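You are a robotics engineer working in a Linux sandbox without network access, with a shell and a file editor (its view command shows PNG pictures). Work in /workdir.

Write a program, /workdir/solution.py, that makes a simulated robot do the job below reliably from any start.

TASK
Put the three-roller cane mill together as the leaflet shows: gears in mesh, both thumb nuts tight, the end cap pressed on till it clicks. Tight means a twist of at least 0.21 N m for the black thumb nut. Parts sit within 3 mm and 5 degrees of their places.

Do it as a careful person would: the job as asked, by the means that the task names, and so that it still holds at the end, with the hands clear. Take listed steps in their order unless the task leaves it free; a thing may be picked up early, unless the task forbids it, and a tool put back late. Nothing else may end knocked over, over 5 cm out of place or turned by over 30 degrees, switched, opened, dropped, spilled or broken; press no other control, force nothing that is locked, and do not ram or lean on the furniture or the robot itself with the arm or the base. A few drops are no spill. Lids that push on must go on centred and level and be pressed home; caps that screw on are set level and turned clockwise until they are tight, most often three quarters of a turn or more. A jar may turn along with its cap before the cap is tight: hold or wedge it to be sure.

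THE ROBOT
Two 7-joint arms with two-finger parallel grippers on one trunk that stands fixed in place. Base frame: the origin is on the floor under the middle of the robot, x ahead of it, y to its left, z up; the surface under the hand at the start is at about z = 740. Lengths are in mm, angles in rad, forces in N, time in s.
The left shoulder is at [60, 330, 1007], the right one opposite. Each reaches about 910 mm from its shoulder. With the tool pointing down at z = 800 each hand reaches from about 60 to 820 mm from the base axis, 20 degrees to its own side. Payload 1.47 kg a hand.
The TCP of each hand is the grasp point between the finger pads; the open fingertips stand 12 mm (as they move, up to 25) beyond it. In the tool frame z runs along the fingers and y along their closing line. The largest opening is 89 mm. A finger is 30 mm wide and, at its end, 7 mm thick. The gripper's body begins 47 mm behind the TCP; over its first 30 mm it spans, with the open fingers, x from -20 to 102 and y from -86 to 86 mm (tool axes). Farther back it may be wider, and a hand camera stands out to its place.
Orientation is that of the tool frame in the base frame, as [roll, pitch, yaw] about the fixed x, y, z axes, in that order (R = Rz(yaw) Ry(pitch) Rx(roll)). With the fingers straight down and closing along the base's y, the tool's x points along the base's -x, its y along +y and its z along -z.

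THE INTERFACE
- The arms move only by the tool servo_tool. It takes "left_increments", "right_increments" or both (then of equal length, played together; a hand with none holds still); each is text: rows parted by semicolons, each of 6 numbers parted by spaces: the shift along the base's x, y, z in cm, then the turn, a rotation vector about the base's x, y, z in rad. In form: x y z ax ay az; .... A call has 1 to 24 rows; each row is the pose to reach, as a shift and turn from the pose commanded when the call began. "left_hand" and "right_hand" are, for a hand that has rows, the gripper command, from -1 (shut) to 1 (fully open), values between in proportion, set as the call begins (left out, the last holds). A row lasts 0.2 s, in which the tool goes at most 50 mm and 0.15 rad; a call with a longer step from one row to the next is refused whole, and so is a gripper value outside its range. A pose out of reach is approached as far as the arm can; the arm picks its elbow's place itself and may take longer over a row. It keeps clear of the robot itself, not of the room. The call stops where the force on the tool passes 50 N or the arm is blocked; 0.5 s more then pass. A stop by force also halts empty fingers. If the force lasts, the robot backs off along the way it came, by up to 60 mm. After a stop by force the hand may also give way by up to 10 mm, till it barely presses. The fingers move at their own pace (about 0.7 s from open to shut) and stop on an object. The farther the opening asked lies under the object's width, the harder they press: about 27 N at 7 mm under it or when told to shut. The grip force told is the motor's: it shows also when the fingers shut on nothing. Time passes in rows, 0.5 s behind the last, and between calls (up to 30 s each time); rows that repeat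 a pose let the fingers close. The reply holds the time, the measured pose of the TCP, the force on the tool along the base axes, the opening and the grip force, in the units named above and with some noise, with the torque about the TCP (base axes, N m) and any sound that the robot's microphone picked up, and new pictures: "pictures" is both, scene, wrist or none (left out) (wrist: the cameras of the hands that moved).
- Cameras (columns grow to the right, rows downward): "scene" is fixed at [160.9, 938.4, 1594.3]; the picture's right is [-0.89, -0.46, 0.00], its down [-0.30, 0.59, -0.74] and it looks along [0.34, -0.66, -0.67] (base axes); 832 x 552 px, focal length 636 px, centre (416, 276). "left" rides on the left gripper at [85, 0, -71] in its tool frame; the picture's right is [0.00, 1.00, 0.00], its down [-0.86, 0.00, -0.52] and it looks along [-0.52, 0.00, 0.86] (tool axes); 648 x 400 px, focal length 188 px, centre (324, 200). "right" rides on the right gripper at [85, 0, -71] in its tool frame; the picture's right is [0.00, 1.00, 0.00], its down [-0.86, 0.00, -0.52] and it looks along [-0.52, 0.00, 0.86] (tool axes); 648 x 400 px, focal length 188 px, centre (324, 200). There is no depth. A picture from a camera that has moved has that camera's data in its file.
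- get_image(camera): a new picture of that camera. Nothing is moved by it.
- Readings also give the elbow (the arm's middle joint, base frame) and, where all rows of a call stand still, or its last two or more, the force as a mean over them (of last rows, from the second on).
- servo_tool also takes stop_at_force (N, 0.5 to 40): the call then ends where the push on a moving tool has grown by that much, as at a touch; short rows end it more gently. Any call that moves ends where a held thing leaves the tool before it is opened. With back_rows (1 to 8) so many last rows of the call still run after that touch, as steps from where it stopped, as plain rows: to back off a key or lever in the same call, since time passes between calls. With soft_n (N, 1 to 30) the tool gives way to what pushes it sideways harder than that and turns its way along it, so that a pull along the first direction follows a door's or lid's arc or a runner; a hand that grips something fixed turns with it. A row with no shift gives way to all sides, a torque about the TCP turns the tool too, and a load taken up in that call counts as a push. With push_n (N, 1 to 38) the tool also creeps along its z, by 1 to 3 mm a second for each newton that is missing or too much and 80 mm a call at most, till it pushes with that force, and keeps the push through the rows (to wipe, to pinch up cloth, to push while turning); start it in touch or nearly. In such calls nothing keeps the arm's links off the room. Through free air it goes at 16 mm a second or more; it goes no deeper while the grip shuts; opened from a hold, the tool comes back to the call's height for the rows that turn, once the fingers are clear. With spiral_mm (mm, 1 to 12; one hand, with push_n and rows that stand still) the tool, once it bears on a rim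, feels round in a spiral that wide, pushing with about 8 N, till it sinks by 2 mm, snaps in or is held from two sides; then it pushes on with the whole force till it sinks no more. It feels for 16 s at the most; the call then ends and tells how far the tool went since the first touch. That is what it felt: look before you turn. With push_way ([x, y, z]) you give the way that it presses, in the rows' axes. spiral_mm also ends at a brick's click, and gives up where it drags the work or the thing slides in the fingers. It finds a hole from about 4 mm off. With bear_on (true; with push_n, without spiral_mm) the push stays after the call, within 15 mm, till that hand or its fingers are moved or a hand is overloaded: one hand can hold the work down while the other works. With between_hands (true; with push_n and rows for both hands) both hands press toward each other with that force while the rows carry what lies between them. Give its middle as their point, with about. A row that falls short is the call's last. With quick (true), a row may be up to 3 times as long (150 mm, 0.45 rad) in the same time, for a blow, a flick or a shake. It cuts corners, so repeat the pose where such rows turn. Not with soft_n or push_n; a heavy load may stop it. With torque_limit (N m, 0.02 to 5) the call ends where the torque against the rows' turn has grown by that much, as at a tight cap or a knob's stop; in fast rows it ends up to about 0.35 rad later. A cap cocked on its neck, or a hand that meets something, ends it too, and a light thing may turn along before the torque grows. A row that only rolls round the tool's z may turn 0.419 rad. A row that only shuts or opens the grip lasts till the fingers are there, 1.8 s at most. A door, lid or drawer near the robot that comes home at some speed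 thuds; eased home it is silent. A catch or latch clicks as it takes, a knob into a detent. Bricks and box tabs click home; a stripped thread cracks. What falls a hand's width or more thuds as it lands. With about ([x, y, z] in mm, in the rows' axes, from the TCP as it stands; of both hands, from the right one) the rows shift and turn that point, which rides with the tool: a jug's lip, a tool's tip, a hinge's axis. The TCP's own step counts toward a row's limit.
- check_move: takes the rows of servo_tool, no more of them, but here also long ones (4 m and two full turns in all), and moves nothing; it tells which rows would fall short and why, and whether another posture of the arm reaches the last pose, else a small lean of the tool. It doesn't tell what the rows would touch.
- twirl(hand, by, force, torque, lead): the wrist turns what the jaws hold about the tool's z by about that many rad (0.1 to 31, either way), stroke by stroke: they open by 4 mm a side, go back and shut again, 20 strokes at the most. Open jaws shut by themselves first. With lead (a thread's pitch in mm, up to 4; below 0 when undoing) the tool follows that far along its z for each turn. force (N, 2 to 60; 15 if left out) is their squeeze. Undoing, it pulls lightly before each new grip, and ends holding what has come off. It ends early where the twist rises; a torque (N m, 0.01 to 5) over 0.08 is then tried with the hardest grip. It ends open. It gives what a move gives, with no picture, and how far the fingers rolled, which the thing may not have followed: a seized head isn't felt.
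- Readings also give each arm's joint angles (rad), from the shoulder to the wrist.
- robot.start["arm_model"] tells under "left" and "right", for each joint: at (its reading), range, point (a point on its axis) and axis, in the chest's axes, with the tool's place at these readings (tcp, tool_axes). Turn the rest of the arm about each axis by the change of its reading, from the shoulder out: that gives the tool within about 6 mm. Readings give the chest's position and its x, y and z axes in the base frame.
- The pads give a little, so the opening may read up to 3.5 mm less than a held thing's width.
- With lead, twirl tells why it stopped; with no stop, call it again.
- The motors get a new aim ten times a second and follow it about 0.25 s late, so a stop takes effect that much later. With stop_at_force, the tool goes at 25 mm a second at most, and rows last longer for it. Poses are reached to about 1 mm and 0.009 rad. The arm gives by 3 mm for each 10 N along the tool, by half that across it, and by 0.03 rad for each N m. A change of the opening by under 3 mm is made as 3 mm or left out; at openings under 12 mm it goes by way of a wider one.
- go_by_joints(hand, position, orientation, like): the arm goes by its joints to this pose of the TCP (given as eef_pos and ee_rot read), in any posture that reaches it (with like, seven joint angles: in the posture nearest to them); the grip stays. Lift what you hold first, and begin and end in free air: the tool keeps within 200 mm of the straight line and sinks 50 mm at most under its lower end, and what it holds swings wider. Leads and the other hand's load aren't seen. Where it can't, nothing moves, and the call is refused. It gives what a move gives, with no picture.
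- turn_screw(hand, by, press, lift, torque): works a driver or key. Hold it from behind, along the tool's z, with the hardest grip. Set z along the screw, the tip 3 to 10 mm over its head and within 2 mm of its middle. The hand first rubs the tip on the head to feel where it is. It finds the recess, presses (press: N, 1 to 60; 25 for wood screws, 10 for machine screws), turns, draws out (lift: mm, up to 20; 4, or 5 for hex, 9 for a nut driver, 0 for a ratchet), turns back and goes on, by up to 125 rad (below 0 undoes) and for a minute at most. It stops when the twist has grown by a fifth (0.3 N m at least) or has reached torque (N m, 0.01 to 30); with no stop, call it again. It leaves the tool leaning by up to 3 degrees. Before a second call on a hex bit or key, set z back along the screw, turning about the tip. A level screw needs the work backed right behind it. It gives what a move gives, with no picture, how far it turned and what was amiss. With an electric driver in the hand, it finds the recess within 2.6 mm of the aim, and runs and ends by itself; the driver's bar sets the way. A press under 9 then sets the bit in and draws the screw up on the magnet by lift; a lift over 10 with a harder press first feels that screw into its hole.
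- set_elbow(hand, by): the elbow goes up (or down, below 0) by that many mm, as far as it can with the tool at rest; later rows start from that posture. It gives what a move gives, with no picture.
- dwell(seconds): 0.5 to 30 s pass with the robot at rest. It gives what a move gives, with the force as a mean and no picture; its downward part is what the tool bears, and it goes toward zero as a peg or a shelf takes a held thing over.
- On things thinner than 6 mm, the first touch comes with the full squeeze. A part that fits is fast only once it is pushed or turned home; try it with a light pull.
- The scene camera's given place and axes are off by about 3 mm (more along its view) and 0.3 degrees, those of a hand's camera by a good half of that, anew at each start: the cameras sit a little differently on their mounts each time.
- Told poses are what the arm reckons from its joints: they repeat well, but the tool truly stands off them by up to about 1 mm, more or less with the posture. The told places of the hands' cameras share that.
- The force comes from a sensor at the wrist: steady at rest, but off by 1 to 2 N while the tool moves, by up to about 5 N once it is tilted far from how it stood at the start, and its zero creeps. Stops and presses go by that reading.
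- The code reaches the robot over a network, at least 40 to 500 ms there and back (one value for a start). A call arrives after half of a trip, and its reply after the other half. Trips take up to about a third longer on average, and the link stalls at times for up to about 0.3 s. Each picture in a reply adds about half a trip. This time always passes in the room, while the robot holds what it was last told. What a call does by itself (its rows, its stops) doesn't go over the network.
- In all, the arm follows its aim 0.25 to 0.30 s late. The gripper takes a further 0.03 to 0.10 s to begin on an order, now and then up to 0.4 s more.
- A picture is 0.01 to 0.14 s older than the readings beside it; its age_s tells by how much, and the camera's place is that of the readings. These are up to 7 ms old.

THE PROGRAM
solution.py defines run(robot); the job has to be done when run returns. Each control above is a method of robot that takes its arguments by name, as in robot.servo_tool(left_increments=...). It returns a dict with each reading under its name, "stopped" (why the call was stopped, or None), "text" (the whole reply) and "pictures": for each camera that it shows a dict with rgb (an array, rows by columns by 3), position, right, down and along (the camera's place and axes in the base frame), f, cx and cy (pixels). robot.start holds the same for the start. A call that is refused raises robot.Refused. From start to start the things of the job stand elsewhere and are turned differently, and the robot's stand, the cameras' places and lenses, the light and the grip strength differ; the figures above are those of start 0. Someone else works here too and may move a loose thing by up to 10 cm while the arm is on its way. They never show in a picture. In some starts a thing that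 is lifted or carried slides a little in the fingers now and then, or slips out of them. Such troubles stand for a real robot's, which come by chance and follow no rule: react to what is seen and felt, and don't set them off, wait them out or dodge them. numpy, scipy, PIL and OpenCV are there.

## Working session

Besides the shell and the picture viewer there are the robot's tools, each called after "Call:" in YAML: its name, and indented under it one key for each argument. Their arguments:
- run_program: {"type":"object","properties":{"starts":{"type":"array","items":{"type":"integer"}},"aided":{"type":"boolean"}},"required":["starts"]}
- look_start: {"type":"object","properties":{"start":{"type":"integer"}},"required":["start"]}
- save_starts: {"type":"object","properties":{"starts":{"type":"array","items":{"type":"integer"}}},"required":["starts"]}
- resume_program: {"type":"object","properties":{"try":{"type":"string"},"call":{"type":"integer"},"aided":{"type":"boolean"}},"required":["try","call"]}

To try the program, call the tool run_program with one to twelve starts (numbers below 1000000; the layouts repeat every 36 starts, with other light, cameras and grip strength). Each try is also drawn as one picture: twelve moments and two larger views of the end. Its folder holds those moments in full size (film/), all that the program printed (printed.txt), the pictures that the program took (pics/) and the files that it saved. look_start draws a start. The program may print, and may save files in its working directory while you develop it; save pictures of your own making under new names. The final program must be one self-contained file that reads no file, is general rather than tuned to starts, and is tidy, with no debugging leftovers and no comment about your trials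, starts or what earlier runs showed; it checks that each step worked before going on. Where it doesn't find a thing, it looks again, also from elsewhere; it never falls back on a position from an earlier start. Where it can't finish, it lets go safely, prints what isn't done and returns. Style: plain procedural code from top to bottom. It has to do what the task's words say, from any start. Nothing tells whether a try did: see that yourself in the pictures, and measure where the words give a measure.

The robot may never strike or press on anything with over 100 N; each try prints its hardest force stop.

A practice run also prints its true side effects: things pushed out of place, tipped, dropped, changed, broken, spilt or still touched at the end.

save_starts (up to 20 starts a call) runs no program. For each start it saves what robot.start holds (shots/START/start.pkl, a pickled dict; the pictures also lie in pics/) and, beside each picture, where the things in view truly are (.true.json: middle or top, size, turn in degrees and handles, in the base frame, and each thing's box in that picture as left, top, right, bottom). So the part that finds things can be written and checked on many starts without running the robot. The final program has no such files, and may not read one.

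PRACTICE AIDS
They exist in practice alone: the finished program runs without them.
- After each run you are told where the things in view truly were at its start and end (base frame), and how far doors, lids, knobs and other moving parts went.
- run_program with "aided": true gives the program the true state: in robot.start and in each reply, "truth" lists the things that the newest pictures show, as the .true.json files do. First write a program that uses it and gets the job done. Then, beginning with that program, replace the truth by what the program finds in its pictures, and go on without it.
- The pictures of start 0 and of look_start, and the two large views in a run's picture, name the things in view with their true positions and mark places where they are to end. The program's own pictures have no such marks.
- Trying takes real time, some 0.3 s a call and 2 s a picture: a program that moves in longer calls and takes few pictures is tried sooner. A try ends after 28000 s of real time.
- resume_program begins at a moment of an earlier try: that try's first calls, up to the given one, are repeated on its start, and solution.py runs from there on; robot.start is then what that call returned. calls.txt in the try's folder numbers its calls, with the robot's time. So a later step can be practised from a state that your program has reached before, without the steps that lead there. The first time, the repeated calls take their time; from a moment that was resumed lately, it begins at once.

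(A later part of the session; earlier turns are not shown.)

```bash
cd /workdir; cat src/20_vision.py src/30_hand.py
```

```text
# ---------------------------------------------------------------- fitting shapes to pictures

def make_view(picture, hand=None, opening=None):
    """A picture with its camera's pose, corrected by what calibration found."""
    axes = np.c_[picture['right'], picture['down'], picture['along']]
    pose = frame(picture['position'], Rotation.from_matrix(axes).as_matrix())
    view = dict(f=picture['f'], centre=np.array([picture['cx'], picture['cy']]) - 0.5, hand=[],
                image=cv2.GaussianBlur(np.asarray(picture['rgb'], np.float32), (0, 0), 0.6))
    view['size'] = np.array(view['image'].shape[1::-1])
    if hand:
        view['tool'] = pose @ inv(ARMS[hand]['mount'])
        view['hand'] = [(hand_screen(opening), view['tool'])]
        pose = pose @ ARMS[hand]['mount error']
    view.update(pose=pose, back=inv(pose), eye=pose[:3, 3])
    return view


def project(view, points):
    local = apply(view['back'], points)
    return local[..., :2] / np.maximum(local[..., 2:], 1.0) * view['f'] + view['centre']


def in_picture(view, pixels, margin=4):
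    return ((pixels > margin) & (pixels < view['size'] - 1 - margin)).all(-1)


def sample(image, pixels):
    """Values of an image at an array of pixel places."""
    flat = pixels.reshape(-1, 2).astype(np.float32)
    padded = np.zeros((len(flat) // 512 + 1, 512, 2), np.float32)
    padded.reshape(-1, 2)[:len(flat)] = flat
    values = cv2.remap(image, padded, None, cv2.INTER_LINEAR, borderMode=cv2.BORDER_REPLICATE)
    return values.reshape(-1, *image.shape[2:])[:len(flat)].reshape(pixels.shape[:-1] + image.shape[2:])


def edge_field(view):
    """Per pixel, how clear an edge is (0 to 1), as a vector at twice the edge normal's angle."""
    if 'edges' not in view:
        image = np.log(view['image'] + 25)
        gx, gy = (cv2.Sobel(image, cv2.CV_32F, *d, scale=1 / 8) for d in ((1, 0), (0, 1)))
        field = np.dstack([(gx * gx - gy * gy).sum(2), (2 * gx * gy).sum(2)])
        power = norm(field, axis=2, keepdims=True) + 1e-9
        view['edges'] = (field / power * np.sqrt(power) / (np.sqrt(power) + 0.06)).astype(np.float32)
    return view['edges']


def outline(shape, pose, view, others=(), spacing=1.5):
    """The points of a shape's edges that the view should show, and the edges' directions."""
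    eye = apply(inv(pose), view['eye'])
    lines = shape['lines'] + [line for solid in shape['solids'] if solid['edged']
                              for line in solid_lines(solid, eye)]
    points, ways = along_lines(lines, spacing * max(60.0, norm(eye - shape['middle'])) / view['f'])
    points, ways = apply(pose, points), ways @ pose[:3, :3].T
    keep = in_picture(view, project(view, points)) & (apply(view['back'], points)[:, 2] > 15)
    points, ways = points[keep], ways[keep]
    keep = ~hidden(points, view['eye'], [(shape, pose)], -0.25)
    points, ways = points[keep], ways[keep]
    keep = ~hidden(points, view['eye'], list(others) + view['hand'], 0.8)
    return points[keep], ways[keep]


def normals(view, points, ways):
    step = project(view, points + 0.1 * ways) - project(view, points)
    return step[..., ::-1] * [1, -1] / (norm(step, axis=-1, keepdims=True) + 1e-9)


def edge_scores(shape, pose, views, poses, others=(), spacing=2.5):
    """How well the shape's edges, taken as seen at pose, lie on the pictures' edges at each of poses."""
    moves = np.array(poses) @ inv(pose)
    total, count = np.zeros(len(moves)), 0
    for view in views:
        points, ways = outline(shape, pose, view, others, spacing)
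        count += len(points)
        for k in range(0, len(moves) if len(points) else 0, 400):
            turns = moves[k:k + 400, :3, :3].transpose(0, 2, 1)
            moved = points @ turns + moves[k:k + 400, None, :3, 3]
            n = normals(view, moved, ways @ turns)
            field = sample(edge_field(view), project(view, moved))
            agree = field[..., 0] * (n[..., 0] ** 2 - n[..., 1] ** 2) + field[..., 1] * 2 * n[..., 0] * n[..., 1]
            total[k:k + 400] += (agree * np.abs(agree) / (norm(field, axis=-1) + 1e-6)).sum(1)
    return total / max(count, 12)


def steps(reach, step):
    return np.arange(-int(reach / step + 1e-6), int(reach / step + 1e-6) + 1) * step


def search(shape, pose, views, shifts, turns=((0, 0, 0),), others=(), about=None, spacing=2.5):
    """The best of all shifts and turns of a pose, by edge score."""
    about = apply(pose, shape['middle']) if about is None else about
    poses = np.repeat([turned(pose, turn, about) for turn in turns], len(shifts), axis=0)
    poses[:, :3, 3] += np.tile(shifts, (len(turns), 1))
    scores = edge_scores(shape, pose, views, poses, others, spacing)
    return poses[scores.argmax()], scores.max()


def shift_grid(xs, ys, zs=(0.0,), axes=np.eye(3)):
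    return np.stack(np.meshgrid(xs, ys, zs), -1).reshape(-1, 3) @ axes.T


def edge_offsets(view, pixels, normal, reach):
    """How far along each normal the picture's edge lies, and a weight for that."""
    offsets = np.arange(-reach - 1, reach + 1.01, 0.5)
    profile = sample(view['image'], pixels[:, None] + offsets[:, None] * normal[:, None])
    slope = norm(profile[:, 2:] - profile[:, :-2], axis=2)
    peaks = (slope[:, 1:-1] >= slope[:, 2:]) & (slope[:, 1:-1] >= slope[:, :-2])
    best = np.argmax(peaks * slope[:, 1:-1] * np.exp(-0.5 * (offsets[2:-2] / reach) ** 2), 1) + 1
    before, top, after = (slope[np.arange(len(best)), best + k] for k in (-1, 0, 1))
    found = offsets[best + 1] + 0.25 * (before - after) / np.minimum(before - 2 * top + after, -1e-6)
    contrast = top / (profile.mean((1, 2)) + 25)
    weight = np.clip((contrast - 0.04) / 0.12, 0, 1) * np.clip(1 - (found / (reach + 0.3)) ** 2, 0, 1) ** 2
    return np.clip(found, -reach, reach), weight * peaks.any(1)


def refine(shape, pose, views, spread, others=(), axes=np.eye(3), prior=None, reaches=(2.5, 2, 1.5, 1.5, 1, 1)):
    """Moves a pose till the shape's edges lie on the pictures' edges.

    spread tells how far it may be from the prior pose: shifts along and turns about the axes.
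    Returns the pose and the share of the edges that were found.
    """
    prior = pose if prior is None else prior
    stiffness = 1 / (np.array(spread, float) + 1e-5) ** 2
    share = 0.0
    for reach in reaches:
        middle = apply(pose, shape['middle'])
        gap = np.r_[(apply(prior, shape['middle']) - middle) @ axes, rot_vector(prior[:3, :3] @ pose[:3, :3].T) @ axes]
        matrix, vector, weights = np.diag(stiffness), stiffness * gap, [np.zeros(1)]
        for view in views:
            points, ways = outline(shape, pose, view, others)
            if len(points) < 4:
                continue
            pixels, normal = project(view, points), normals(view, points, ways)
            found, weight = edge_offsets(view, pixels, normal, reach)
            motions = [0.01 * a for a in axes.T] + [0.01 * np.cross(a, points - middle) / 100 for a in axes.T]
            rows = np.stack([((project(view, points + m) - pixels) * normal).sum(1) for m in motions], 1)
            rows *= [100, 100, 100, 1e4, 1e4, 1e4]
            matrix, vector = matrix + rows.T @ (rows * weight[:, None]), vector + rows.T @ (weight * found)
            weights.append(weight)
        step = np.linalg.solve(matrix, vector)
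        pose = shifted(turned(pose, axes @ step[3:], middle), axes @ step[:3])
        share = np.concatenate(weights).mean()
    return pose, share


# ---------------------------------------------------------------- the hands

def finger_reach(opening):
    """How far the fingertips stand beyond the TCP; they swing on 55 mm links."""
    return 55 * np.sqrt(1 - ((opening / 2 - 8.93) / 55) ** 2) - 31.85


def hand_screen(opening):
    """The solids of a hand that hide things from its own camera, in the tool frame."""
    tip, solids = finger_reach(opening), [box(-24, 24, -50, 50, -150, -47)]
    for s in (1, -1):
        y = s * opening / 2
        solids += [box(-14.5, 15, y, y + s * 7.6, tip - 38, tip),
                   box(-12, 12, y, y + s * 12, tip - 45, tip - 14),
                   box(-18, 18, y + s * 4, y + s * 33, tip - 90, tip - 34)]
    return dict(solids=solids, middle=np.array([0, 0, -50]), radius=120)


def finger_edges(opening):
    tip, lines = finger_reach(opening), []
    for s in (1, -1):
        y = s * (opening / 2 + 0.08)
        lines += [[[11, y, tip], [-11, y, tip]], [[-14.34, y, tip - 4], [-14.34, y, tip - 30]],
                  [[15, y + s, tip], [15, y + s * 5.5, tip]],
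                  [[15, y + s * 7.55, tip - 4], [15, y + s * 7.55, tip - 13]]]
    return dict(solids=[], lines=[np.array(line) for line in lines], middle=np.zeros(3), radius=0)


def calibrate(hand, reading):
    """Finds from the open fingers in its picture how far a hand's camera stands off its told place."""
    told = make_view(reading['pictures'][hand])
    tool, axes = tool_pose(reading, hand), told['pose'][:3, :3]
    shape = finger_edges(reading[hand + '_opening'])
    pose, _ = search(shape, tool, [told], shift_grid(steps(6, 0.75), steps(6, 0.75), steps(15, 1.5), axes))
    pose, share = refine(shape, pose, [told], [3, 3, 6, 0, 0, 0], axes=axes)
    ARMS[hand]['mount'] = inv(tool) @ told['pose']
    ARMS[hand]['mount error'] = frame((tool[:3, 3] - pose[:3, 3]) @ axes)
    return share > 0.55


def tool_pose(reading, hand):
    return frame(reading[hand + '_eef_pos'], Rotation.from_euler('xyz', reading[hand + '_ee_rot']).as_matrix())


def hand_cloud(opening):
    """Points all over a hand, in the tool frame."""
    tip, fingers, links = finger_reach(opening) + 1, [], []
    for s in (1, -1):
        y = s * opening / 2
        fingers += [box(-15, 15, y, y + s * 8, tip - 14, tip)]
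        links += [box(-15, 15, y, y + s * 13, tip - 45, tip - 13), box(-18, 18, y, y + s * 42, tip - 70, tip - 33)]
    body = [box(-24, 24, -66, 66, -77, -44), box(20, 85, -8, 8, -125, -75), box(65, 110, -18, 18, -115, -54)]
    wrist = [box(-40, 40, -66, 66, -150, -77), cylinder(52, -300, -150)]
    return np.vstack([cloud(fingers, 4.5), cloud(links + body, 9), cloud(wrist, 16)])


def hand_turn(yaw, tilt=0.0):
    """The fingers point down, or by tilt toward yaw; the camera is on the side of yaw."""
    return rot(UP * yaw) @ rot((0, -tilt, 0)) @ np.diag([1.0, -1, -1])
```

```bash
cd /workdir; cat src/40_find.py src/50_move.py
```

```text
# ---------------------------------------------------------------- finding things

PLAN_STEP = 3.0
PLAN = np.stack(np.meshgrid(np.arange(205, 960, PLAN_STEP), np.arange(-450, 900, PLAN_STEP), [TABLE], indexing='ij'), -1)[:, :, 0]


def bodies(*but):
    return [(SHAPES[t['kind']], t['pose']) for t in THINGS if not any(t is b for b in but)]


def loose():
    return [thing for thing in THINGS if thing['kind'] != 'bed' and 'seat' not in thing]


def fitted():
    return [thing for thing in THINGS if 'seat' in thing]


def the_bed():
    return next(thing for thing in THINGS if thing['kind'] == 'bed')


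def forget(thing):
    THINGS[:] = [kept for kept in THINGS if kept is not thing]


def seen(view, points, others):
    """Which of the points the view shows."""
    result = in_picture(view, project(view, points)) & (apply(view['back'], points)[:, 2] > 15)
    result[result] = ~hidden(points[result], view['eye'], view['hand'] + others, 1.5)
    return result


def stuff_maps(view):
    """For each stuff, how likely it is at each pixel."""
    if 'stuffs' not in view:
        image = np.log(view['image'] + 6)
        spots = shift_grid(np.arange(300, 800, 12), np.arange(-300, 750, 12), [TABLE])
        spots = spots[seen(view, spots, bodies())]
        spots = spots[np.argsort(norm(spots - view['eye'], axis=1))[:1200]]
        r, g, b = np.moveaxis(image - np.median(sample(image, project(view, spots)), 0), 2, 0)
        colour = np.dstack([(r + g + b) / 3, r - g, g - b])
        odds = {stuff: (1 + (((colour - np.float32(mean)) / np.float32(spread)) ** 2).sum(2) / 6) ** -5
                for stuff, (mean, spread) in COLOURS.items()}
        total = sum(odds.values()) + 1e-4
        view['stuffs'] = {stuff: odds[stuff] / total for stuff in odds}
    return view['stuffs']


def plan_of(views, stuff, height):
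    """A plan of the table that tells where the views agree on a stuff at a height."""
    total, weights = 0.0, 0.02
    for view in views:
        if 'worth' not in view:
            pixels = np.stack(np.meshgrid(*[np.arange(1.5, n, 4) for n in view['size']]), -1)
            rays = np.dstack([(pixels - view['centre']) / view['f'], np.ones(pixels.shape[:2])]) @ view['pose'][:3, :3].T
            free = ~hidden(view['eye'] + 300 * rays.reshape(-1, 3), view['eye'], view['hand'], 3)
            worth = free.reshape(rays.shape[:2]) * np.maximum(0, -rays[..., 2] / norm(rays, axis=2)) ** 3
            view['worth'] = cv2.resize(worth.astype(np.float32), tuple(view['size']))
        lens = np.array([[view['f'], 0, view['centre'][0]], [0, view['f'], view['centre'][1]], [0, 0, 1]])
        cells = np.array([[0, PLAN_STEP, PLAN[0, 0, 0]], [PLAN_STEP, 0, PLAN[0, 0, 1]], [0, 0, TABLE + height], [0, 0, 1]])
        both = cv2.warpPerspective(np.dstack([stuff_maps(view)[stuff] * view['worth'], view['worth']]),
                                   lens @ view['back'][:3] @ cells, PLAN.shape[1::-1],
                                   flags=cv2.INTER_LINEAR | cv2.WARP_INVERSE_MAP)
        total, weights = total + both[..., 0], weights + both[..., 1]
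    return total / weights


def height_map(*but):
    """How high things stand on the plan, in cells of half its step."""
    heights = np.zeros(2 * np.array(PLAN.shape[:2]), np.float32)
    for thing in THINGS:
        if not any(thing is other for other in but):
            points = apply(thing['pose'], SHAPES[thing['kind']]['cloud'])
            np.maximum.at(heights, cells_of(points), points[:, 2] - TABLE)
    return cv2.morphologyEx(heights, cv2.MORPH_CLOSE, np.ones((3, 3), np.uint8))


def table_extent():
    """The part of the plan that lies between the things, and so is surely table top."""
    cells = np.argwhere(height_map()[::2, ::2] > 0)[:, ::-1]
    return cv2.fillConvexPoly(np.zeros(PLAN.shape[:2], np.uint8), cv2.convexHull(cells.astype(np.int32)), 1)


def cells_of(points):
    return tuple(np.clip(np.rint((points[..., k] - PLAN[0, 0, k]) * (2 / PLAN_STEP)).astype(int), 0, 2 * PLAN.shape[k] - 1)
                 for k in (0, 1))


def guesses(shape, rest, views):
    """Rough poses in which a shape, in one of its rests, covers patches of its own colour."""
    stuff = shape['marks'][0][0]
    patches = [apply(rest, cloud([solid], 4.0)) for solid in shape['solids'] if solid['stuff'] == stuff]
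    centre = patches[0].mean(0) * [1, 1, 0]
    heights = {round(h / 4) * 4 for h in np.percentile(patches[0][:, 2], (35, 80))}
    free = height_map()[::2, ::2] == 0
    plan = np.mean([plan_of(views, stuff, height) for height in heights], 0) * free
    period = shape['period'] if rest[2, 2] > 0.9 else 2 * np.pi
    yaws = np.arange(0, period - 0.01, np.pi / 12) if period > 2 else [0.0]
    half = int(norm((np.vstack(patches) - centre)[:, :2], axis=1).max() / PLAN_STEP) + 7
    plan, fits = np.pad(plan, half, 'edge'), []
    for yaw in yaws:
        inside, hole = np.zeros((2, 2 * half + 1, 2 * half + 1), np.float32)
        for patch in patches:
            cells = ((patch - centre) @ rot(UP * yaw).T)[:, 1::-1] / PLAN_STEP + half
            cv2.fillConvexPoly(inside, cv2.convexHull(np.rint(cells).astype(np.int32)), 1)
        around = cv2.dilate(inside, np.ones((9, 9))) - inside
        hole[half, half] = shape['hole']
        pattern = inside / inside.sum() - (1.6 if stuff == 'black' else 0.5) * around / around.sum() - hole
        fits.append(cv2.matchTemplate(plan, pattern, cv2.TM_CCORR))
    fit = np.max(fits, 0) * free
    poses, first = [], fit.max()
    for _ in range(7 if half < 20 else 4):
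        peak = np.unravel_index(fit.argmax(), fit.shape)
        if fit[peak] < max(0.06, 0.3 * first):
            break
        yaw = yaws[np.argmax([f[peak] for f in fits])]
        poses += [frame(PLAN[peak], UP * (yaw + flip)) @ frame(-centre) @ rest
                  for flip in ((0, np.pi) if period > 4 else (0,))]
        fit[norm(PLAN - PLAN[peak], axis=2) < max(25, half * PLAN_STEP * 0.6)] = 0
    return poses


def best_views(shape, pose, views, others, count):
    """Those of the views that show a shape best."""
    marks = apply(pose, shape['marks'][0][1])
    worth = np.array([seen(view, marks, others).mean() / norm(view['eye'] - marks.mean(0)) for view in views])
    return [views[k] for k in np.argsort(-worth)[:count] if worth[k] > 0.3 * worth.max()]


def colour_match(shape, pose, views, others):
    """How well the colours bear out a shape at a pose, from 0 to 1; None if it is out of sight."""
    chances = []
    for stuff, marks in shape['marks']:
        marks = apply(pose, marks)
        values = [sample(stuff_maps(view)[stuff], project(view, marks[seen(view, marks, others)])) for view in views]
        if sum(map(len, values)) > 0.3 * len(marks):
            chances.append(np.concatenate(values).mean())
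        elif not chances:
            return None
    return chances[0] * (0.5 + 0.5 * np.mean(chances[1:] or [1]))


def likeness(shape, pose, views, others):
    """How well colours and edges bear out a shape at a pose: about 0.5 if it is there, near 0 if not."""
    edges = edge_scores(shape, pose, views, [pose], others)[0]
    return np.sqrt((colour_match(shape, pose, views, others) or 0) * max(0, edges))


def settle(shape, pose, views, others, reach=9.0, swing=0.15):
    """Fits a thing that rests on the table, from a pose that is up to reach and swing off."""
    standing = lean_of(pose) < 0.3
    free = shape['period'] > 0 or not standing
    about = apply(pose, shape['marks'][0][1].mean(0))
    step = min(norm(view['eye'] - about) for view in views) / 130
    length = norm(apply(pose, shape['cloud'][::7]) - about, axis=1).max()
    swing = np.pi / 4 if 0 < shape['period'] < 2 else swing
    turns = np.outer(steps(swing * free, 1.5 * step / length), UP)
    pose, _ = search(shape, pose, views, shift_grid(steps(reach, step), steps(reach, step)), turns, others, about)
    along = pose[:3, 0] if standing or pose[2, 0] > 0 else pose[:3, 2]
    axes = rot(UP * np.arctan2(along[1], along[0]))
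    tips = len(shape['rests']) > 1 and free
    return refine(shape, pose, views, [5, 5, 1.5 if tips else 0.5, 0, 0.03 * tips, 0.1 * free], others, axes)[0]


def clashes(shape, pose, others):
    points = apply(pose, np.vstack([marks for _, marks in shape['marks']]))
    return any((distance(other['solids'], at, points) < -0.5).mean() > 0.08 for other, at in others)


def find(kind, views):
    """Adds to THINGS those of a kind that are missing there and that the views show."""
    shape, others, found = SHAPES[kind], bodies(), []
    for rest in shape['rests']:
        for pose in guesses(shape, rest, views):
            chosen = best_views(shape, pose, views, others, 3)
            if chosen and not clashes(shape, pose, others):
                pose = settle(shape, pose, chosen, others)
                found.append((likeness(shape, pose, chosen, others), pose))
    note('find', kind, [(round(s, 2), p[:3, 3].round().tolist()) for s, p in sorted(found, key=lambda f: -f[0])[:5]])  #DEV
    for score, pose in sorted(found, key=lambda f: -f[0]):
        if score > LEAST_LIKENESS[kind] and lacking(kind) and not clashes(shape, pose, bodies()):
            THINGS.append(dict(kind=kind, pose=pose))
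            THINGS[-1]['score'] = score  #DEV


def lacking(kind):
    known = THINGS + [arm['held'] for arm in ARMS.values() if arm.get('held')]
    return COUNTS.get(kind, 1) - sum(thing['kind'] == kind for thing in known)


# ---------------------------------------------------------------- moving the arms

def learn_arm(hand, start):
    model, chest = start['arm_model'][hand], np.array(start['chest position'])
    axes = np.array(model['axis'], float)
    ARMS[hand] = dict(at=np.array(model['at']), limits=np.array(model['range']), points=model['point'] + chest,
                      axes=axes / norm(axes, axis=1, keepdims=True), held=None,
                      tool=frame(model['tcp'] + chest, np.array(model['tool_axes']).T))
    ARMS[hand]['shoulder'] = ARMS[hand]['points'][0]


def forward(hand, joints):
    """The tool's poses for rows of joint angles, and the joints' places and axes."""
    arm, places, axes = ARMS[hand], [], []
    poses = np.tile(np.eye(4), (len(joints), 1, 1))
    for point, axis, angles in zip(arm['points'], arm['axes'], (joints - arm['at']).T):
        places.append(poses[:, :3, :3] @ point + poses[:, :3, 3])
        axes.append(poses[:, :3, :3] @ axis)
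        step = np.tile(np.eye(4), (len(joints), 1, 1))
        step[:, :3, :3] = Rotation.from_rotvec(np.outer(angles, axis)).as_matrix()
        step[:, :3, 3] = point - step[:, :3, :3] @ point
        poses = poses @ step
    return poses @ arm['tool'], np.stack(places, 1), np.stack(axes, 1)


def solve_joints(hand, poses):
    """Joint angles for tool poses, with the elbow straight above the arm; nan where there are none."""
    arm, poses = ARMS[hand], np.array(poses)
    way = poses[:, :3, 3] - 247 * poses[:, :3, 2] - arm['shoulder']
    joints = np.tile([0, 0.3, 0, 1.5, 0, 1.2, 0], (len(poses), 1))
    joints[:, 0] = np.arctan2(way[:, 1], way[:, 0]) * arm['axes'][0, 2]
    now, _, axes = forward(hand, joints)
    twist = now[:, :3, :3].transpose(0, 2, 1) @ poses[:, :3, :3]
    joints[:, 6] = np.arctan2(twist[:, 1, 0] - twist[:, 0, 1], twist[:, 0, 0] + twist[:, 1, 1]) * (axes[0, 6] @ now[0, :3, 2])
    for _ in range(16):
        now, places, axes = forward(hand, joints)
        error = np.c_[(poses - now)[:, :3, 3] / 300, np.cross(now[:, :3, :3], poses[:, :3, :3], axis=1).sum(2) / 2]
        moves = np.concatenate([np.cross(axes, now[:, None, :3, 3] - places) / 300, axes], 2)
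        moves[:, 2] = 0
        change = (moves @ np.linalg.solve(moves.transpose(0, 2, 1) @ moves + 2e-3 * np.eye(6), error[..., None]))[..., 0]
        joints += change / np.maximum(1, np.abs(change).max(1, keepdims=True) / 0.4)
        joints[:, :6] = np.clip(joints[:, :6], arm['limits'][:6, 0] + 0.04, arm['limits'][:6, 1] - 0.04)
    joints[:, 6] = wrap(joints[:, 6])
    joints[np.abs(error).max(1) > 3e-3] = np.nan
    return joints


def spare_reach(hand, poses):
    """How much farther from the shoulder the wrist could be."""
    way, along = poses[..., :3, 3] - 247 * poses[..., :3, 2] - ARMS[hand]['shoulder'], poses[..., :3, 2]
    ahead = (way * along).sum(-1)
    return 642 - np.hypot(np.sqrt((way * way).sum(-1) - ahead ** 2) - 76, ahead)


def raised(hand, pose, height):
    """The pose at another height, drawn toward the shoulder as far as the arm's reach demands."""
    pose = shifted(pose, UP * (height - pose[2, 3]))
    inward = (ARMS[hand]['shoulder'] - pose[:3, 3]) * [1, 1, 0]
    for _ in range(100):
        if spare_reach(hand, pose) < 0:
            pose = shifted(pose, 3 * inward / norm(inward))
    return pose


def grown(heights, margin):
    size = 2 * round(margin * 2 / PLAN_STEP) + 1
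    return cv2.dilate(heights, cv2.getStructuringElement(cv2.MORPH_ELLIPSE, (size, size)))


def wary_heights():
    """Heights to keep above in free air, which allow for loose parts having been moved."""
    parts = [thing for thing in loose() if thing['kind'] != 'leaflet']
    return np.maximum(grown(height_map(), 20), cv2.dilate(height_map(*(t for t in THINGS if not any(t is p for p in parts))), np.ones((141, 141))))


def clearance(points, poses, heights):
    """For each pose, how high the points that ride with it stay over a height map."""
    result = []
    for k in range(0, len(poses), 100):
        some = np.array(poses[k:k + 100])
        moved = points @ some[:, :3, :3].transpose(0, 2, 1) + some[:, None, :3, 3]
        result.append((moved[..., 2] - TABLE - heights[cells_of(moved)]).min(1))
    return np.concatenate(result)


def act(control, **arguments):
    NOW['reading'] = getattr(NOW['robot'], control)(**arguments)
    NOW['calls'] = NOW.get('calls', 0) + 1  #DEV
    return NOW['reading']


def tool(hand):
    return tool_pose(NOW['reading'], hand)


def gap(hand):
    return NOW['reading'][hand + '_opening']


def laden_cloud(hand):
    """Points all over a hand and what it holds."""
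    held = ARMS[hand]['held']
    return np.vstack([hand_cloud(gap(hand))] + ([apply(held['grip'], SHAPES[held['kind']]['cloud'][::3])] if held else []))


def follow(hand, poses, step=45.0, opening=None, **options):
    """Leads the tool through poses, step mm a row at the most. Returns why it was stopped, or None."""
    path = [tool(hand)]
    for pose in poses:
        last = path[-1]
        shift, turn = (pose - last)[:3, 3], rot_vector(pose[:3, :3] @ last[:3, :3].T)
        count = int(max(norm(shift) / step, norm(turn) / 0.125)) + 1
        path += [frame(last[:3, 3] + shift * k / count, rot(turn * k / count) @ last[:3, :3]) for k in range(1, count + 1)]
    if opening is not None:
        options[hand + '_hand'] = float(np.clip(2 * opening / FULL_OPENING - 1, -1, 1))
    for k in range(0, len(path) - 1, 24):
        rows = [np.r_[(pose - path[k])[:3, 3] / 10, rot_vector(pose[:3, :3] @ path[k][:3, :3].T)] for pose in path[k + 1:k + 25]]
        options[hand + '_increments'] = '; '.join(' '.join('%.4f' % value for value in row) for row in rows)
        stopped = act('servo_tool', **options)['stopped']
        if stopped:
            break
    note('  follow', hand, len(path) - 1, tool(hand), 'err', (tool(hand) - path[-1])[:3, 3], 'F', NOW['reading'][hand + '_force'], 'op', gap(hand), NOW['reading'][hand + '_gripper_force'], 'q', np.round(NOW['reading'][hand + '_joint angles'], 1), stopped or '', extra_text())  #DEV
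    return stopped


def set_fingers(hand, opening):
    follow(hand, [tool(hand)], opening=opening)


def travel(hand, goal, opening=None):
    """Goes up, across at a height that clears everything, and down to a pose in free air."""
    start, points = tool(hand), laden_cloud(hand)
    if opening is not None:
        points = np.vstack([points, hand_cloud(opening)])
    heights = wary_heights()
    for level in np.arange(min(start[2, 3], goal[2, 3]), 1200, 20):
        legs = [[raised(hand, pose, z) for z in np.linspace(pose[2, 3], level, int((level - pose[2, 3]) / 45) + 2)]
                if level > pose[2, 3] else [pose] for pose in (start, goal)]
        ends = solve_joints(hand, [legs[0][-1], legs[1][-1]])
        if np.isnan(ends).any():
            continue
        roll = NOW['reading'][hand + '_joint angles'][6]
        ends[0, 6] = roll + wrap(ends[0, 6] - roll)
        across = forward(hand, np.linspace(*ends, 41))[0]
        if clearance(points, across, heights).min() > 15:
            break
    else:
        raise RuntimeError('the %s arm finds no way' % hand)
    moves = np.diff(across, axis=0)
    count = int(40 * max(norm(moves[:, :3, 3], axis=1).max() / 44, norm(moves[:, :3, :3], axis=(1, 2)).max() / 0.17)) + 1
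    across = list(forward(hand, np.linspace(*ends, count + 1))[0][1:-1])
    up = legs[0][1:] + legs[0][1:][-1:]
    down = legs[1][1:][-1:] + legs[1][::-1] + [goal]
    if follow(hand, up + across + down, opening=opening):
        raise RuntimeError('the %s arm was stopped on its way' % hand)
    if not arrived(hand, goal):
        raise RuntimeError('the %s arm fell short' % hand)


def arrived(hand, goal):
    miss = inv(goal) @ tool(hand)
    return norm(miss[:3, 3]) < 5 and norm(rot_vector(miss[:3, :3])) < 0.04


def look(hand):
    picture = NOW['robot'].get_image(camera=hand)['pictures'][hand]
    NOW['calls'] = NOW.get('calls', 0) + 1  #DEV
    view = make_view(picture, hand, gap(hand))
    view['name'] = '%03d_%s' % (NOW['calls'], hand)  #DEV
    held = ARMS[hand]['held']
    if held:
        view['hand'].append((SHAPES[held['kind']], view['tool'] @ held['grip']))
    dev_view(view, hand)  #DEV
    return view


def outward(hand, place):
    way = place - ARMS[hand]['shoulder']
    return np.arctan2(way[1], way[0])


def park(hand):
    side = np.sign(ARMS[hand]['shoulder'][1])
    place = ARMS[hand]['shoulder'] + [290, 200 * side, 60]
    if norm(tool(hand)[:3, 3] - place) > 30:
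        travel(hand, frame(place, hand_turn(outward(hand, place))))


def other(hand):
    return HANDS[hand == 'left']
```

```bash
cd /workdir; cat src/60_plan.py src/70_look.py
```

```text
# ---------------------------------------------------------------- choosing how to hold and where to put

def make_hold(width, floor, tilt=0.0, yaw=0.0, x=0.0, cost=0.0, seats=True):
    """A way to hold a part: by its width at x, the fingertips down to floor. grip is its pose in the tool frame."""
    tip, turn = finger_reach(width) + 1, hand_turn(yaw, tilt)
    pinch = turn @ [np.clip(-16 * tilt, -8, 8), 0, tip - 9]
    height = floor + (tip - 4) * np.cos(tilt) + 11 * abs(np.sin(tilt)) + 4
    return dict(grip=inv(frame((x - pinch[0], -pinch[1], height), turn)), width=width, seats=seats,
                cost=cost + 4 * abs(tilt))


def side_hold(width, height, depth, tilt):
    """A hold about a round part's waist, from which it can be stood up if it lies."""
    turn = hand_turn(0, tilt)
    return dict(grip=inv(frame(UP * height - depth * turn[:, 2], turn)), width=width, seats=False, cost=4 + abs(tilt))


TILTS = (0.0, 0.25, 0.5, 0.7)
ROLLER_HOLDS = ([make_hold(16, 79, tilt) for tilt in TILTS]
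                + [side_hold(45.6, 52, 7, tilt) for tilt in (-0.8, -0.95, 1.15)])
HOLDS = {
    'dark roller': ROLLER_HOLDS,
    'pale roller': ROLLER_HOLDS,
    'pillar': [make_hold(24, 52, tilt) for tilt in TILTS],
    'plate': [make_hold(40, 2, tilt, 0, x, abs(x) / 20, not tilt) for tilt in TILTS for x in (0, -30, 30)],
    'bush': [make_hold(32, 13.5)] + [make_hold(32, 8, tilt, seats=False) for tilt in TILTS[1:]],
    'nut': [make_hold(32, 4, tilt, seats=not tilt) for tilt in TILTS],
    'gear': [make_hold(54.8, 1.5, tilt, k * np.pi / 6, seats=not tilt) for tilt in TILTS for k in range(3)],
    'crank': [make_hold(16, 5, tilt, np.pi, 31, seats=not tilt) for tilt in TILTS]
    + [make_hold(16, 6, tilt, yaw, 45, 2, False) for tilt in TILTS for yaw in (0, np.pi)],
    'cap': [make_hold(22, 3, tilt, seats=not tilt) for tilt in TILTS],
}
SPARE_OPENING = 14
FIRST_TURN = 1.5   # how far a nut is turned onto its thread before it is first let go


def alike(pose, period):
    """A part's pose, and those turned about its axis that are as good."""
    return [pose @ frame(turn=UP * a) for a in np.arange(0, 2 * np.pi - 0.01, period or np.pi / 12)]


def rate(hand, poses, points, heights, lift):
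    """The cost of each tool pose, from its room among the heights and the arm's ease; inf if it can't be."""
    poses, costs = np.array(poses), np.full(len(poses), np.inf)
    above = poses.copy()
    above[:, 2, 3] += lift
    fit = np.flatnonzero((spare_reach(hand, poses) > 0) & (spare_reach(hand, above) > 0))
    if len(fit):
        joints = solve_joints(hand, poses[fit])
        fit, joints = (a[np.abs(joints[:, 6]) < 2.75] for a in (fit, joints))
    if len(fit):
        room = sum(clearance(points, poses[fit], grown(heights, margin)) > 0.3 for margin in (1.5, 4.5, 9, 15))
        roll, now = joints[:, 6], NOW['reading'][hand + '_joint angles'][6]
        costs[fit] = (np.array([np.inf, 9, 3, 1, 0])[room] + 0.2 * np.abs(roll - now) + np.maximum(0, np.abs(roll) - 2)
                      + 0.7 * np.abs(joints[:, 4]) + 3 * np.maximum(0, joints[:, 3] - 2.7)
                      + np.maximum(0, 1 - spare_reach(hand, above[fit]) / 12))
    return costs


def costs_of(hand, hold, poses, heights, lift, points=np.zeros((0, 3))):
    """The cost of each of a part's poses for a hand with that hold."""
    points = np.vstack([hand_cloud(hold['width'] + SPARE_OPENING), points])
    return rate(hand, [pose @ inv(hold['grip']) for pose in poses], points, heights, lift)


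def cheapest(costs, poses):
    return costs.min(), poses[costs.argmin()]


def best_pick(hand, hold, thing):
    poses = alike(thing['pose'], SHAPES[thing['kind']]['period'])
    return cheapest(costs_of(hand, hold, poses, height_map(thing), 50), poses)


def seats_for(kind, x):
    """The poses in which a part is in its place on the bed."""
    yaw = np.pi / 12 if kind == 'gear' and x else 0.0
    return alike(the_bed()['pose'] @ upright(x, 0, SEAT_HEIGHTS[kind], yaw), SHAPES[kind]['period'])


def roller_under(seat):
    return min((thing for thing in THINGS if thing['kind'] in SQUARES), key=lambda t: norm((t['pose'] - seat)[:2, 3]))


def on_square(seat):
    """The pose above a seat in which a gear or the crank has just slipped onto its roller's square."""
    roller = roller_under(seat)
    top = apply(roller['pose'], SQUARES[roller['kind']]['lines'][0][0])[2]
    return upright(*seat[:2, 3], top - 9, yaw_of(seat) + wrap(yaw_of(roller['pose']) - yaw_of(seat), np.pi / 2))


def best_seat(hand, hold, kind, x, heights):
    if not hold['seats']:
        return np.inf, None
    seats, heights = seats_for(kind, x), heights.copy()
    own = apply(seats[0], cloud([cylinder(hold['width'] / 2, 0, 0)], 1.0))
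    heights[cells_of(own)] = 0
    costs = costs_of(hand, hold, seats, heights, mate_height(seats[0]) + 15 - seats[0][2, 3])
    if kind in ('gear', 'nut'):
        turned_seats = [on_square(seat) if kind == 'gear' else seat @ frame(turn=-UP * FIRST_TURN) for seat in seats]
        costs = np.maximum(costs, costs_of(hand, hold, turned_seats, heights, 25))
    return cheapest(costs, seats)


def mate_height(seat):
    """The height of what stands on the bed at a seat."""
    return TABLE + grown(height_map(*loose()), 9)[cells_of(seat[:3, 3])]


def builder():
    """The hand nearest to the mill."""
    return min(HANDS, key=lambda hand: norm(ARMS[hand]['shoulder'] - the_bed()['pose'][:3, 3]))


def best_spot(hand, hold, kind, heights):
    """A clear place on the table where this hand can stand a part, for the builder to take it from above."""
    shape = SHAPES[kind]
    room, inside = (cv2.distanceTransform(np.uint8(free), cv2.DIST_L2, 5) * PLAN_STEP
                    for free in (heights[::2, ::2] == 0, NOW['table']))
    near, far = (norm((PLAN - ARMS[h]['shoulder'])[..., :2], axis=2) for h in (builder(), hand))
    worth = np.minimum(room, 90) - np.maximum(0, near - 600) - np.maximum(0, 350 - near) - np.maximum(0, far - 600) / 4
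    worth[(inside < min(shape['radius'], 80) + 10) | (near > 660) | (room < 40)] = -np.inf
    rest = frame(-shape['middle'] * [1, 1, 0]) @ shape['rests'][kind == 'crank']
    points = apply(hold['grip'], shape['cloud'][::3] + 2 * UP)
    best = np.inf, None
    for _ in range(12):
        cell = np.unravel_index(worth.argmax(), worth.shape)
        if best[0] < 3 or worth[cell] == -np.inf:
            break
        poses = [pose @ rest for pose in alike(frame(PLAN[cell]), 0)]
        costs = costs_of(hand, hold, poses, heights, 50, points)
        if shape['period'] > 2:
            costs += costs_of(builder(), HOLDS[kind][0], poses, heights, 50)
        best = min(best, cheapest(costs, poses), key=lambda b: b[0])
        worth[norm(PLAN - PLAN[cell], axis=2) < 55] = -np.inf
    return best


def choose_hold(thing, x, hands=HANDS):
    """The hand and hold that best get a thing to its seat, or else to a spot on the way: cost, hand, hold."""
    best, heights = (np.inf, None, None), height_map(thing)
    for hold in sorted(HOLDS[thing['kind']], key=lambda h: h['cost']):
        for hand in hands:
            cost = hold['cost'] + (hand != builder()) + hold.get('failed', 0)
            if cost < best[0]:
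                cost += best_pick(hand, hold, thing)[0]
            if cost < best[0]:
                onward = best_seat(hand, hold, thing['kind'], x, heights)[0]
                if onward > 8 and cost + 8 < best[0]:
                    onward = min(onward, 8 + best_spot(hand, hold, thing['kind'], heights)[0])
                best = min(best, (cost + onward, hand, hold), key=lambda b: b[0])
    return best


# ---------------------------------------------------------------- keeping track of things

# Where the hands look at the table from: first high up, then lower and from other sides.
LOOKOUTS = [
    [('right', 570, -130, 1060, 0), ('left', 540, 110, 1060, 0), ('left', 600, 400, 1060, 0), ('left', 520, 650, 1060, 0)],
    [('right', 380, -200, 980, 0), ('right', 650, -300, 980, 0), ('right', 640, -40, 980, 0.6), ('left', 360, 60, 980, -0.7),
     ('left', 640, 200, 980, -0.6), ('left', 360, 330, 980, 0), ('left', 690, 450, 980, 0.2), ('left', 370, 640, 980, 0.7),
     ('left', 600, 700, 980, 0.5)],
]


def survey(lookouts, views=()):
    """Looks over the whole table, and finds what has moved or isn't known."""
    views = list(views)
    for hand, x, y, z, yaw in lookouts:
        park(other(hand))
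        poses = [raised(hand, frame((x, y, z), hand_turn(yaw, 0.25)), z + up) for up in range(0, 150, 20)]
        travel(hand, first_free(hand, poses))
        views.append(look(hand))
    for thing in THINGS[:]:
        shape, others = SHAPES[thing['kind']], bodies(thing)
        chosen = best_views(shape, thing['pose'], views, others, 3)
        if thing['kind'] == 'bed':
            fit_mill(chosen)
        elif 'seat' not in thing and chosen:
            thing['pose'] = settle(shape, thing['pose'], chosen, others)
            note('resurvey', thing['kind'], likeness(shape, thing['pose'], chosen, others))  #DEV
            if likeness(shape, thing['pose'], chosen, others) < 0.7 * LEAST_LIKENESS[thing['kind']]:
                forget(thing)
    for kind in SHAPES:
        if lacking(kind):
            find(kind, views)


def review(view):
    """Finds those loose things again that a close view shows to have gone from their places."""
    gone = []
    for thing in loose():
        if norm((thing['pose'][:3, 3] - view['eye'])[:2]) < 230 and thing['kind'] != 'leaflet':
            match = colour_match(SHAPES[thing['kind']], thing['pose'], [view], bodies(thing))
            if match is not None and match < 0.3: note('review', thing['kind'], match, thing['pose'])  #DEV
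            if match is not None and match < 0.1:
                gone.append(thing)
    for thing in gone:
        forget(thing)
        find(thing['kind'], [view])
        if lacking(thing['kind']):
            THINGS.append(thing)


def mill_shape():
    """The bed with the parts that are fitted to it, as one shape; those that turn only hide things."""
    solids, lines = list(SHAPES['bed']['solids']), list(SHAPES['bed']['lines'])
    for thing in fitted():
        shape, firm = SHAPES[thing['kind']], thing['kind'] not in ('gear', 'crank')
        solids += [dict(solid, mid=apply(thing['seat'], solid['mid']), edged=solid['edged'] and firm) for solid in shape['solids']]
        lines += [apply(thing['seat'], line) for line in shape['lines'] if firm]
    return dict(SHAPES['bed'], solids=solids, lines=lines, radius=200)


def move_mill(pose):
    the_bed()['pose'] = pose
    for thing in fitted():
        thing['pose'] = pose @ thing['seat']


def fit_mill(views):
    """Measures where the mill stands; it is sought farther afield only if it isn't plainly where it was."""
    shape, others = mill_shape(), [(SHAPES[thing['kind']], thing['pose']) for thing in loose()]
    before, best = the_bed()['pose'], (0.25, None)
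    for reach, step, swing in ((4.5, 1.5, 0.016), (18, 2, 0.1), (108, 4, 0.25)):
        pose, _ = search(shape, shifted(before, UP * (TABLE - before[2, 3])), views[-2:],
                         shift_grid(steps(reach, step), steps(reach, step)), np.outer(steps(swing, step / 110), UP),
                         others, spacing=1.5 * step)
        pose, share = refine(shape, pose, views, [3, 3, 0.3, 0, 0, 0.02], others)
        best = max(best, (edge_scores(shape, pose, views, [pose], others)[0], pose), key=lambda b: b[0])
        note('mill', pose, 'moved', (pose - before)[:3, 3], 'share', share, 'edges', edge_scores(shape, pose, views, [pose], others)[0])  #DEV
        [dev_draw('mill', view, [(shape, pose)]) for view in views[-1:]]  #DEV
        if best[0] > 0.36:
            break
    if best[1] is None:
        raise RuntimeError('the mill does not look as it should')
    move_mill(best[1])


def fit_square(roller, views):
    """Measures how a fitted roller's square is turned. Returns how far it stands off its place."""
    shape, others = SQUARES[roller['kind']], bodies(roller)
    views = [view for view in views if seen(view, apply(roller['pose'], ring(4, shape['top'])), others).all()]
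    if not views:
        return np.zeros(3)
    pose, _ = search(shape, roller['pose'], views, shift_grid(steps(2, 0.5), steps(2, 0.5)),
                     np.outer(steps(np.pi / 4, 0.05), UP), others, spacing=1.5)
    pose, share = refine(shape, pose, views, [0.5, 0.5, 0.2, 0, 0, 0.05], others, reaches=(1, 1))
    note('square', roller['kind'], roller['seat'][0, 3], np.degrees(wrap(yaw_of(pose), np.pi / 2)), (pose - roller['pose'])[:3, 3], share, edge_scores(shape, pose, views, [pose], others))  #DEV
    dev_draw('square %d' % roller['seat'][0, 3], views[-1], [(shape, pose)], 4, 10)  #DEV
    roller['seat'] = upright(*roller['seat'][:3, 3], yaw_of(pose) - yaw_of(the_bed()['pose']))
    roller['pose'] = the_bed()['pose'] @ roller['seat']
    return (pose - roller['pose'])[:3, 3] * [1, 1, 0]


def holding(hand):
    held = ARMS[hand]['held']
    return held is not None and abs(gap(hand) - held['width']) < 4


def fit_held(hand, views):
    """Measures how a part sits in the fingers."""
    held = ARMS[hand]['held']
    shape = SHAPES[held['kind']]
    if not holding(hand):
        raise RuntimeError('the %s slipped out of the fingers' % held['kind'])
    riding = []
    for view in views:
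        pose = inv(view['tool']) @ view['pose']
        riding.append(dict(view, pose=pose, back=inv(pose), eye=pose[:3, 3], hand=[(view['hand'][0][0], np.eye(4))]))
    swings = shape['radius'] > 45 or shape['top'] > 50
    grip, _ = search(shape, held['grip'], riding[-1:], shift_grid(steps(4, 0.5), [0]),
                     np.outer(steps(0.04 * swings, 0.01), [0, 1, 0]), about=np.array([0, 0, 10.0]))
    spread = [2, 0.4, 0.1, 0.004, 0.03 if swings else 0.004, 0.05 * (0 < shape['period'] != np.pi)]
    grip, share = refine(shape, grip, riding, spread, prior=held['grip'], reaches=(1.5, 1.5, 1, 1))
    note('held', held['kind'], 'change', (grip - held['grip'])[:3, 3], np.degrees(rot_vector(grip[:3, :3] @ held['grip'][:3, :3].T)), 'share', share, 'edges', edge_scores(shape, grip, riding, [grip]))  #DEV
    dev_draw('held', riding[-1], [(shape, grip)])  #DEV
    held['grip'] = grip


def fit_seated(thing, view):
    """How far above its seat a fitted part is seen to be."""
    shape, others = SHAPES[thing['kind']], bodies(thing)
    pose, _ = search(shape, thing['pose'], [view], shift_grid([0], [0], np.arange(-2, 16, 0.5)), others=others)
    pose, share = refine(shape, pose, [view], [0.2, 0.2, 2, 0, 0, 0.03 * (shape['period'] > 0)], others, reaches=(1.5, 1, 1))
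    note('SEATED', thing['kind'], (pose - thing['pose'])[:3, 3], np.degrees(wrap(yaw_of(pose) - yaw_of(thing['pose']))), 'share', share, 'edges', edge_scores(shape, pose, [view], [pose], others), 'colour', colour_match(shape, pose, [view], others))  #DEV
    dev_draw('seated', view, [(shape, pose)])  #DEV
    return (pose - thing['pose'])[2, 3]


def first_free(hand, poses, opening=None):
    """The first of the poses that a hand can take up in free air."""
    points = np.vstack([laden_cloud(hand), hand_cloud(opening or gap(hand))])
    fit = (clearance(points, poses, wary_heights()) > 10) & ~np.isnan(solve_joints(hand, poses)[:, 0])
    if not fit.any():
        raise RuntimeError('the %s hand gets no view' % hand)
    return poses[fit.argmax()]


def look_from_above(hand, turn, target, height, opening=None):
    """A picture with the camera over a target, about height above it."""
    pose = frame(target + UP * height - turn @ ARMS[hand]['mount'][:3, 3], turn)
    travel(hand, first_free(hand, [raised(hand, pose, pose[2, 3] + up) for up in range(0, 300, 15)], opening), opening)
    return look(hand)
```

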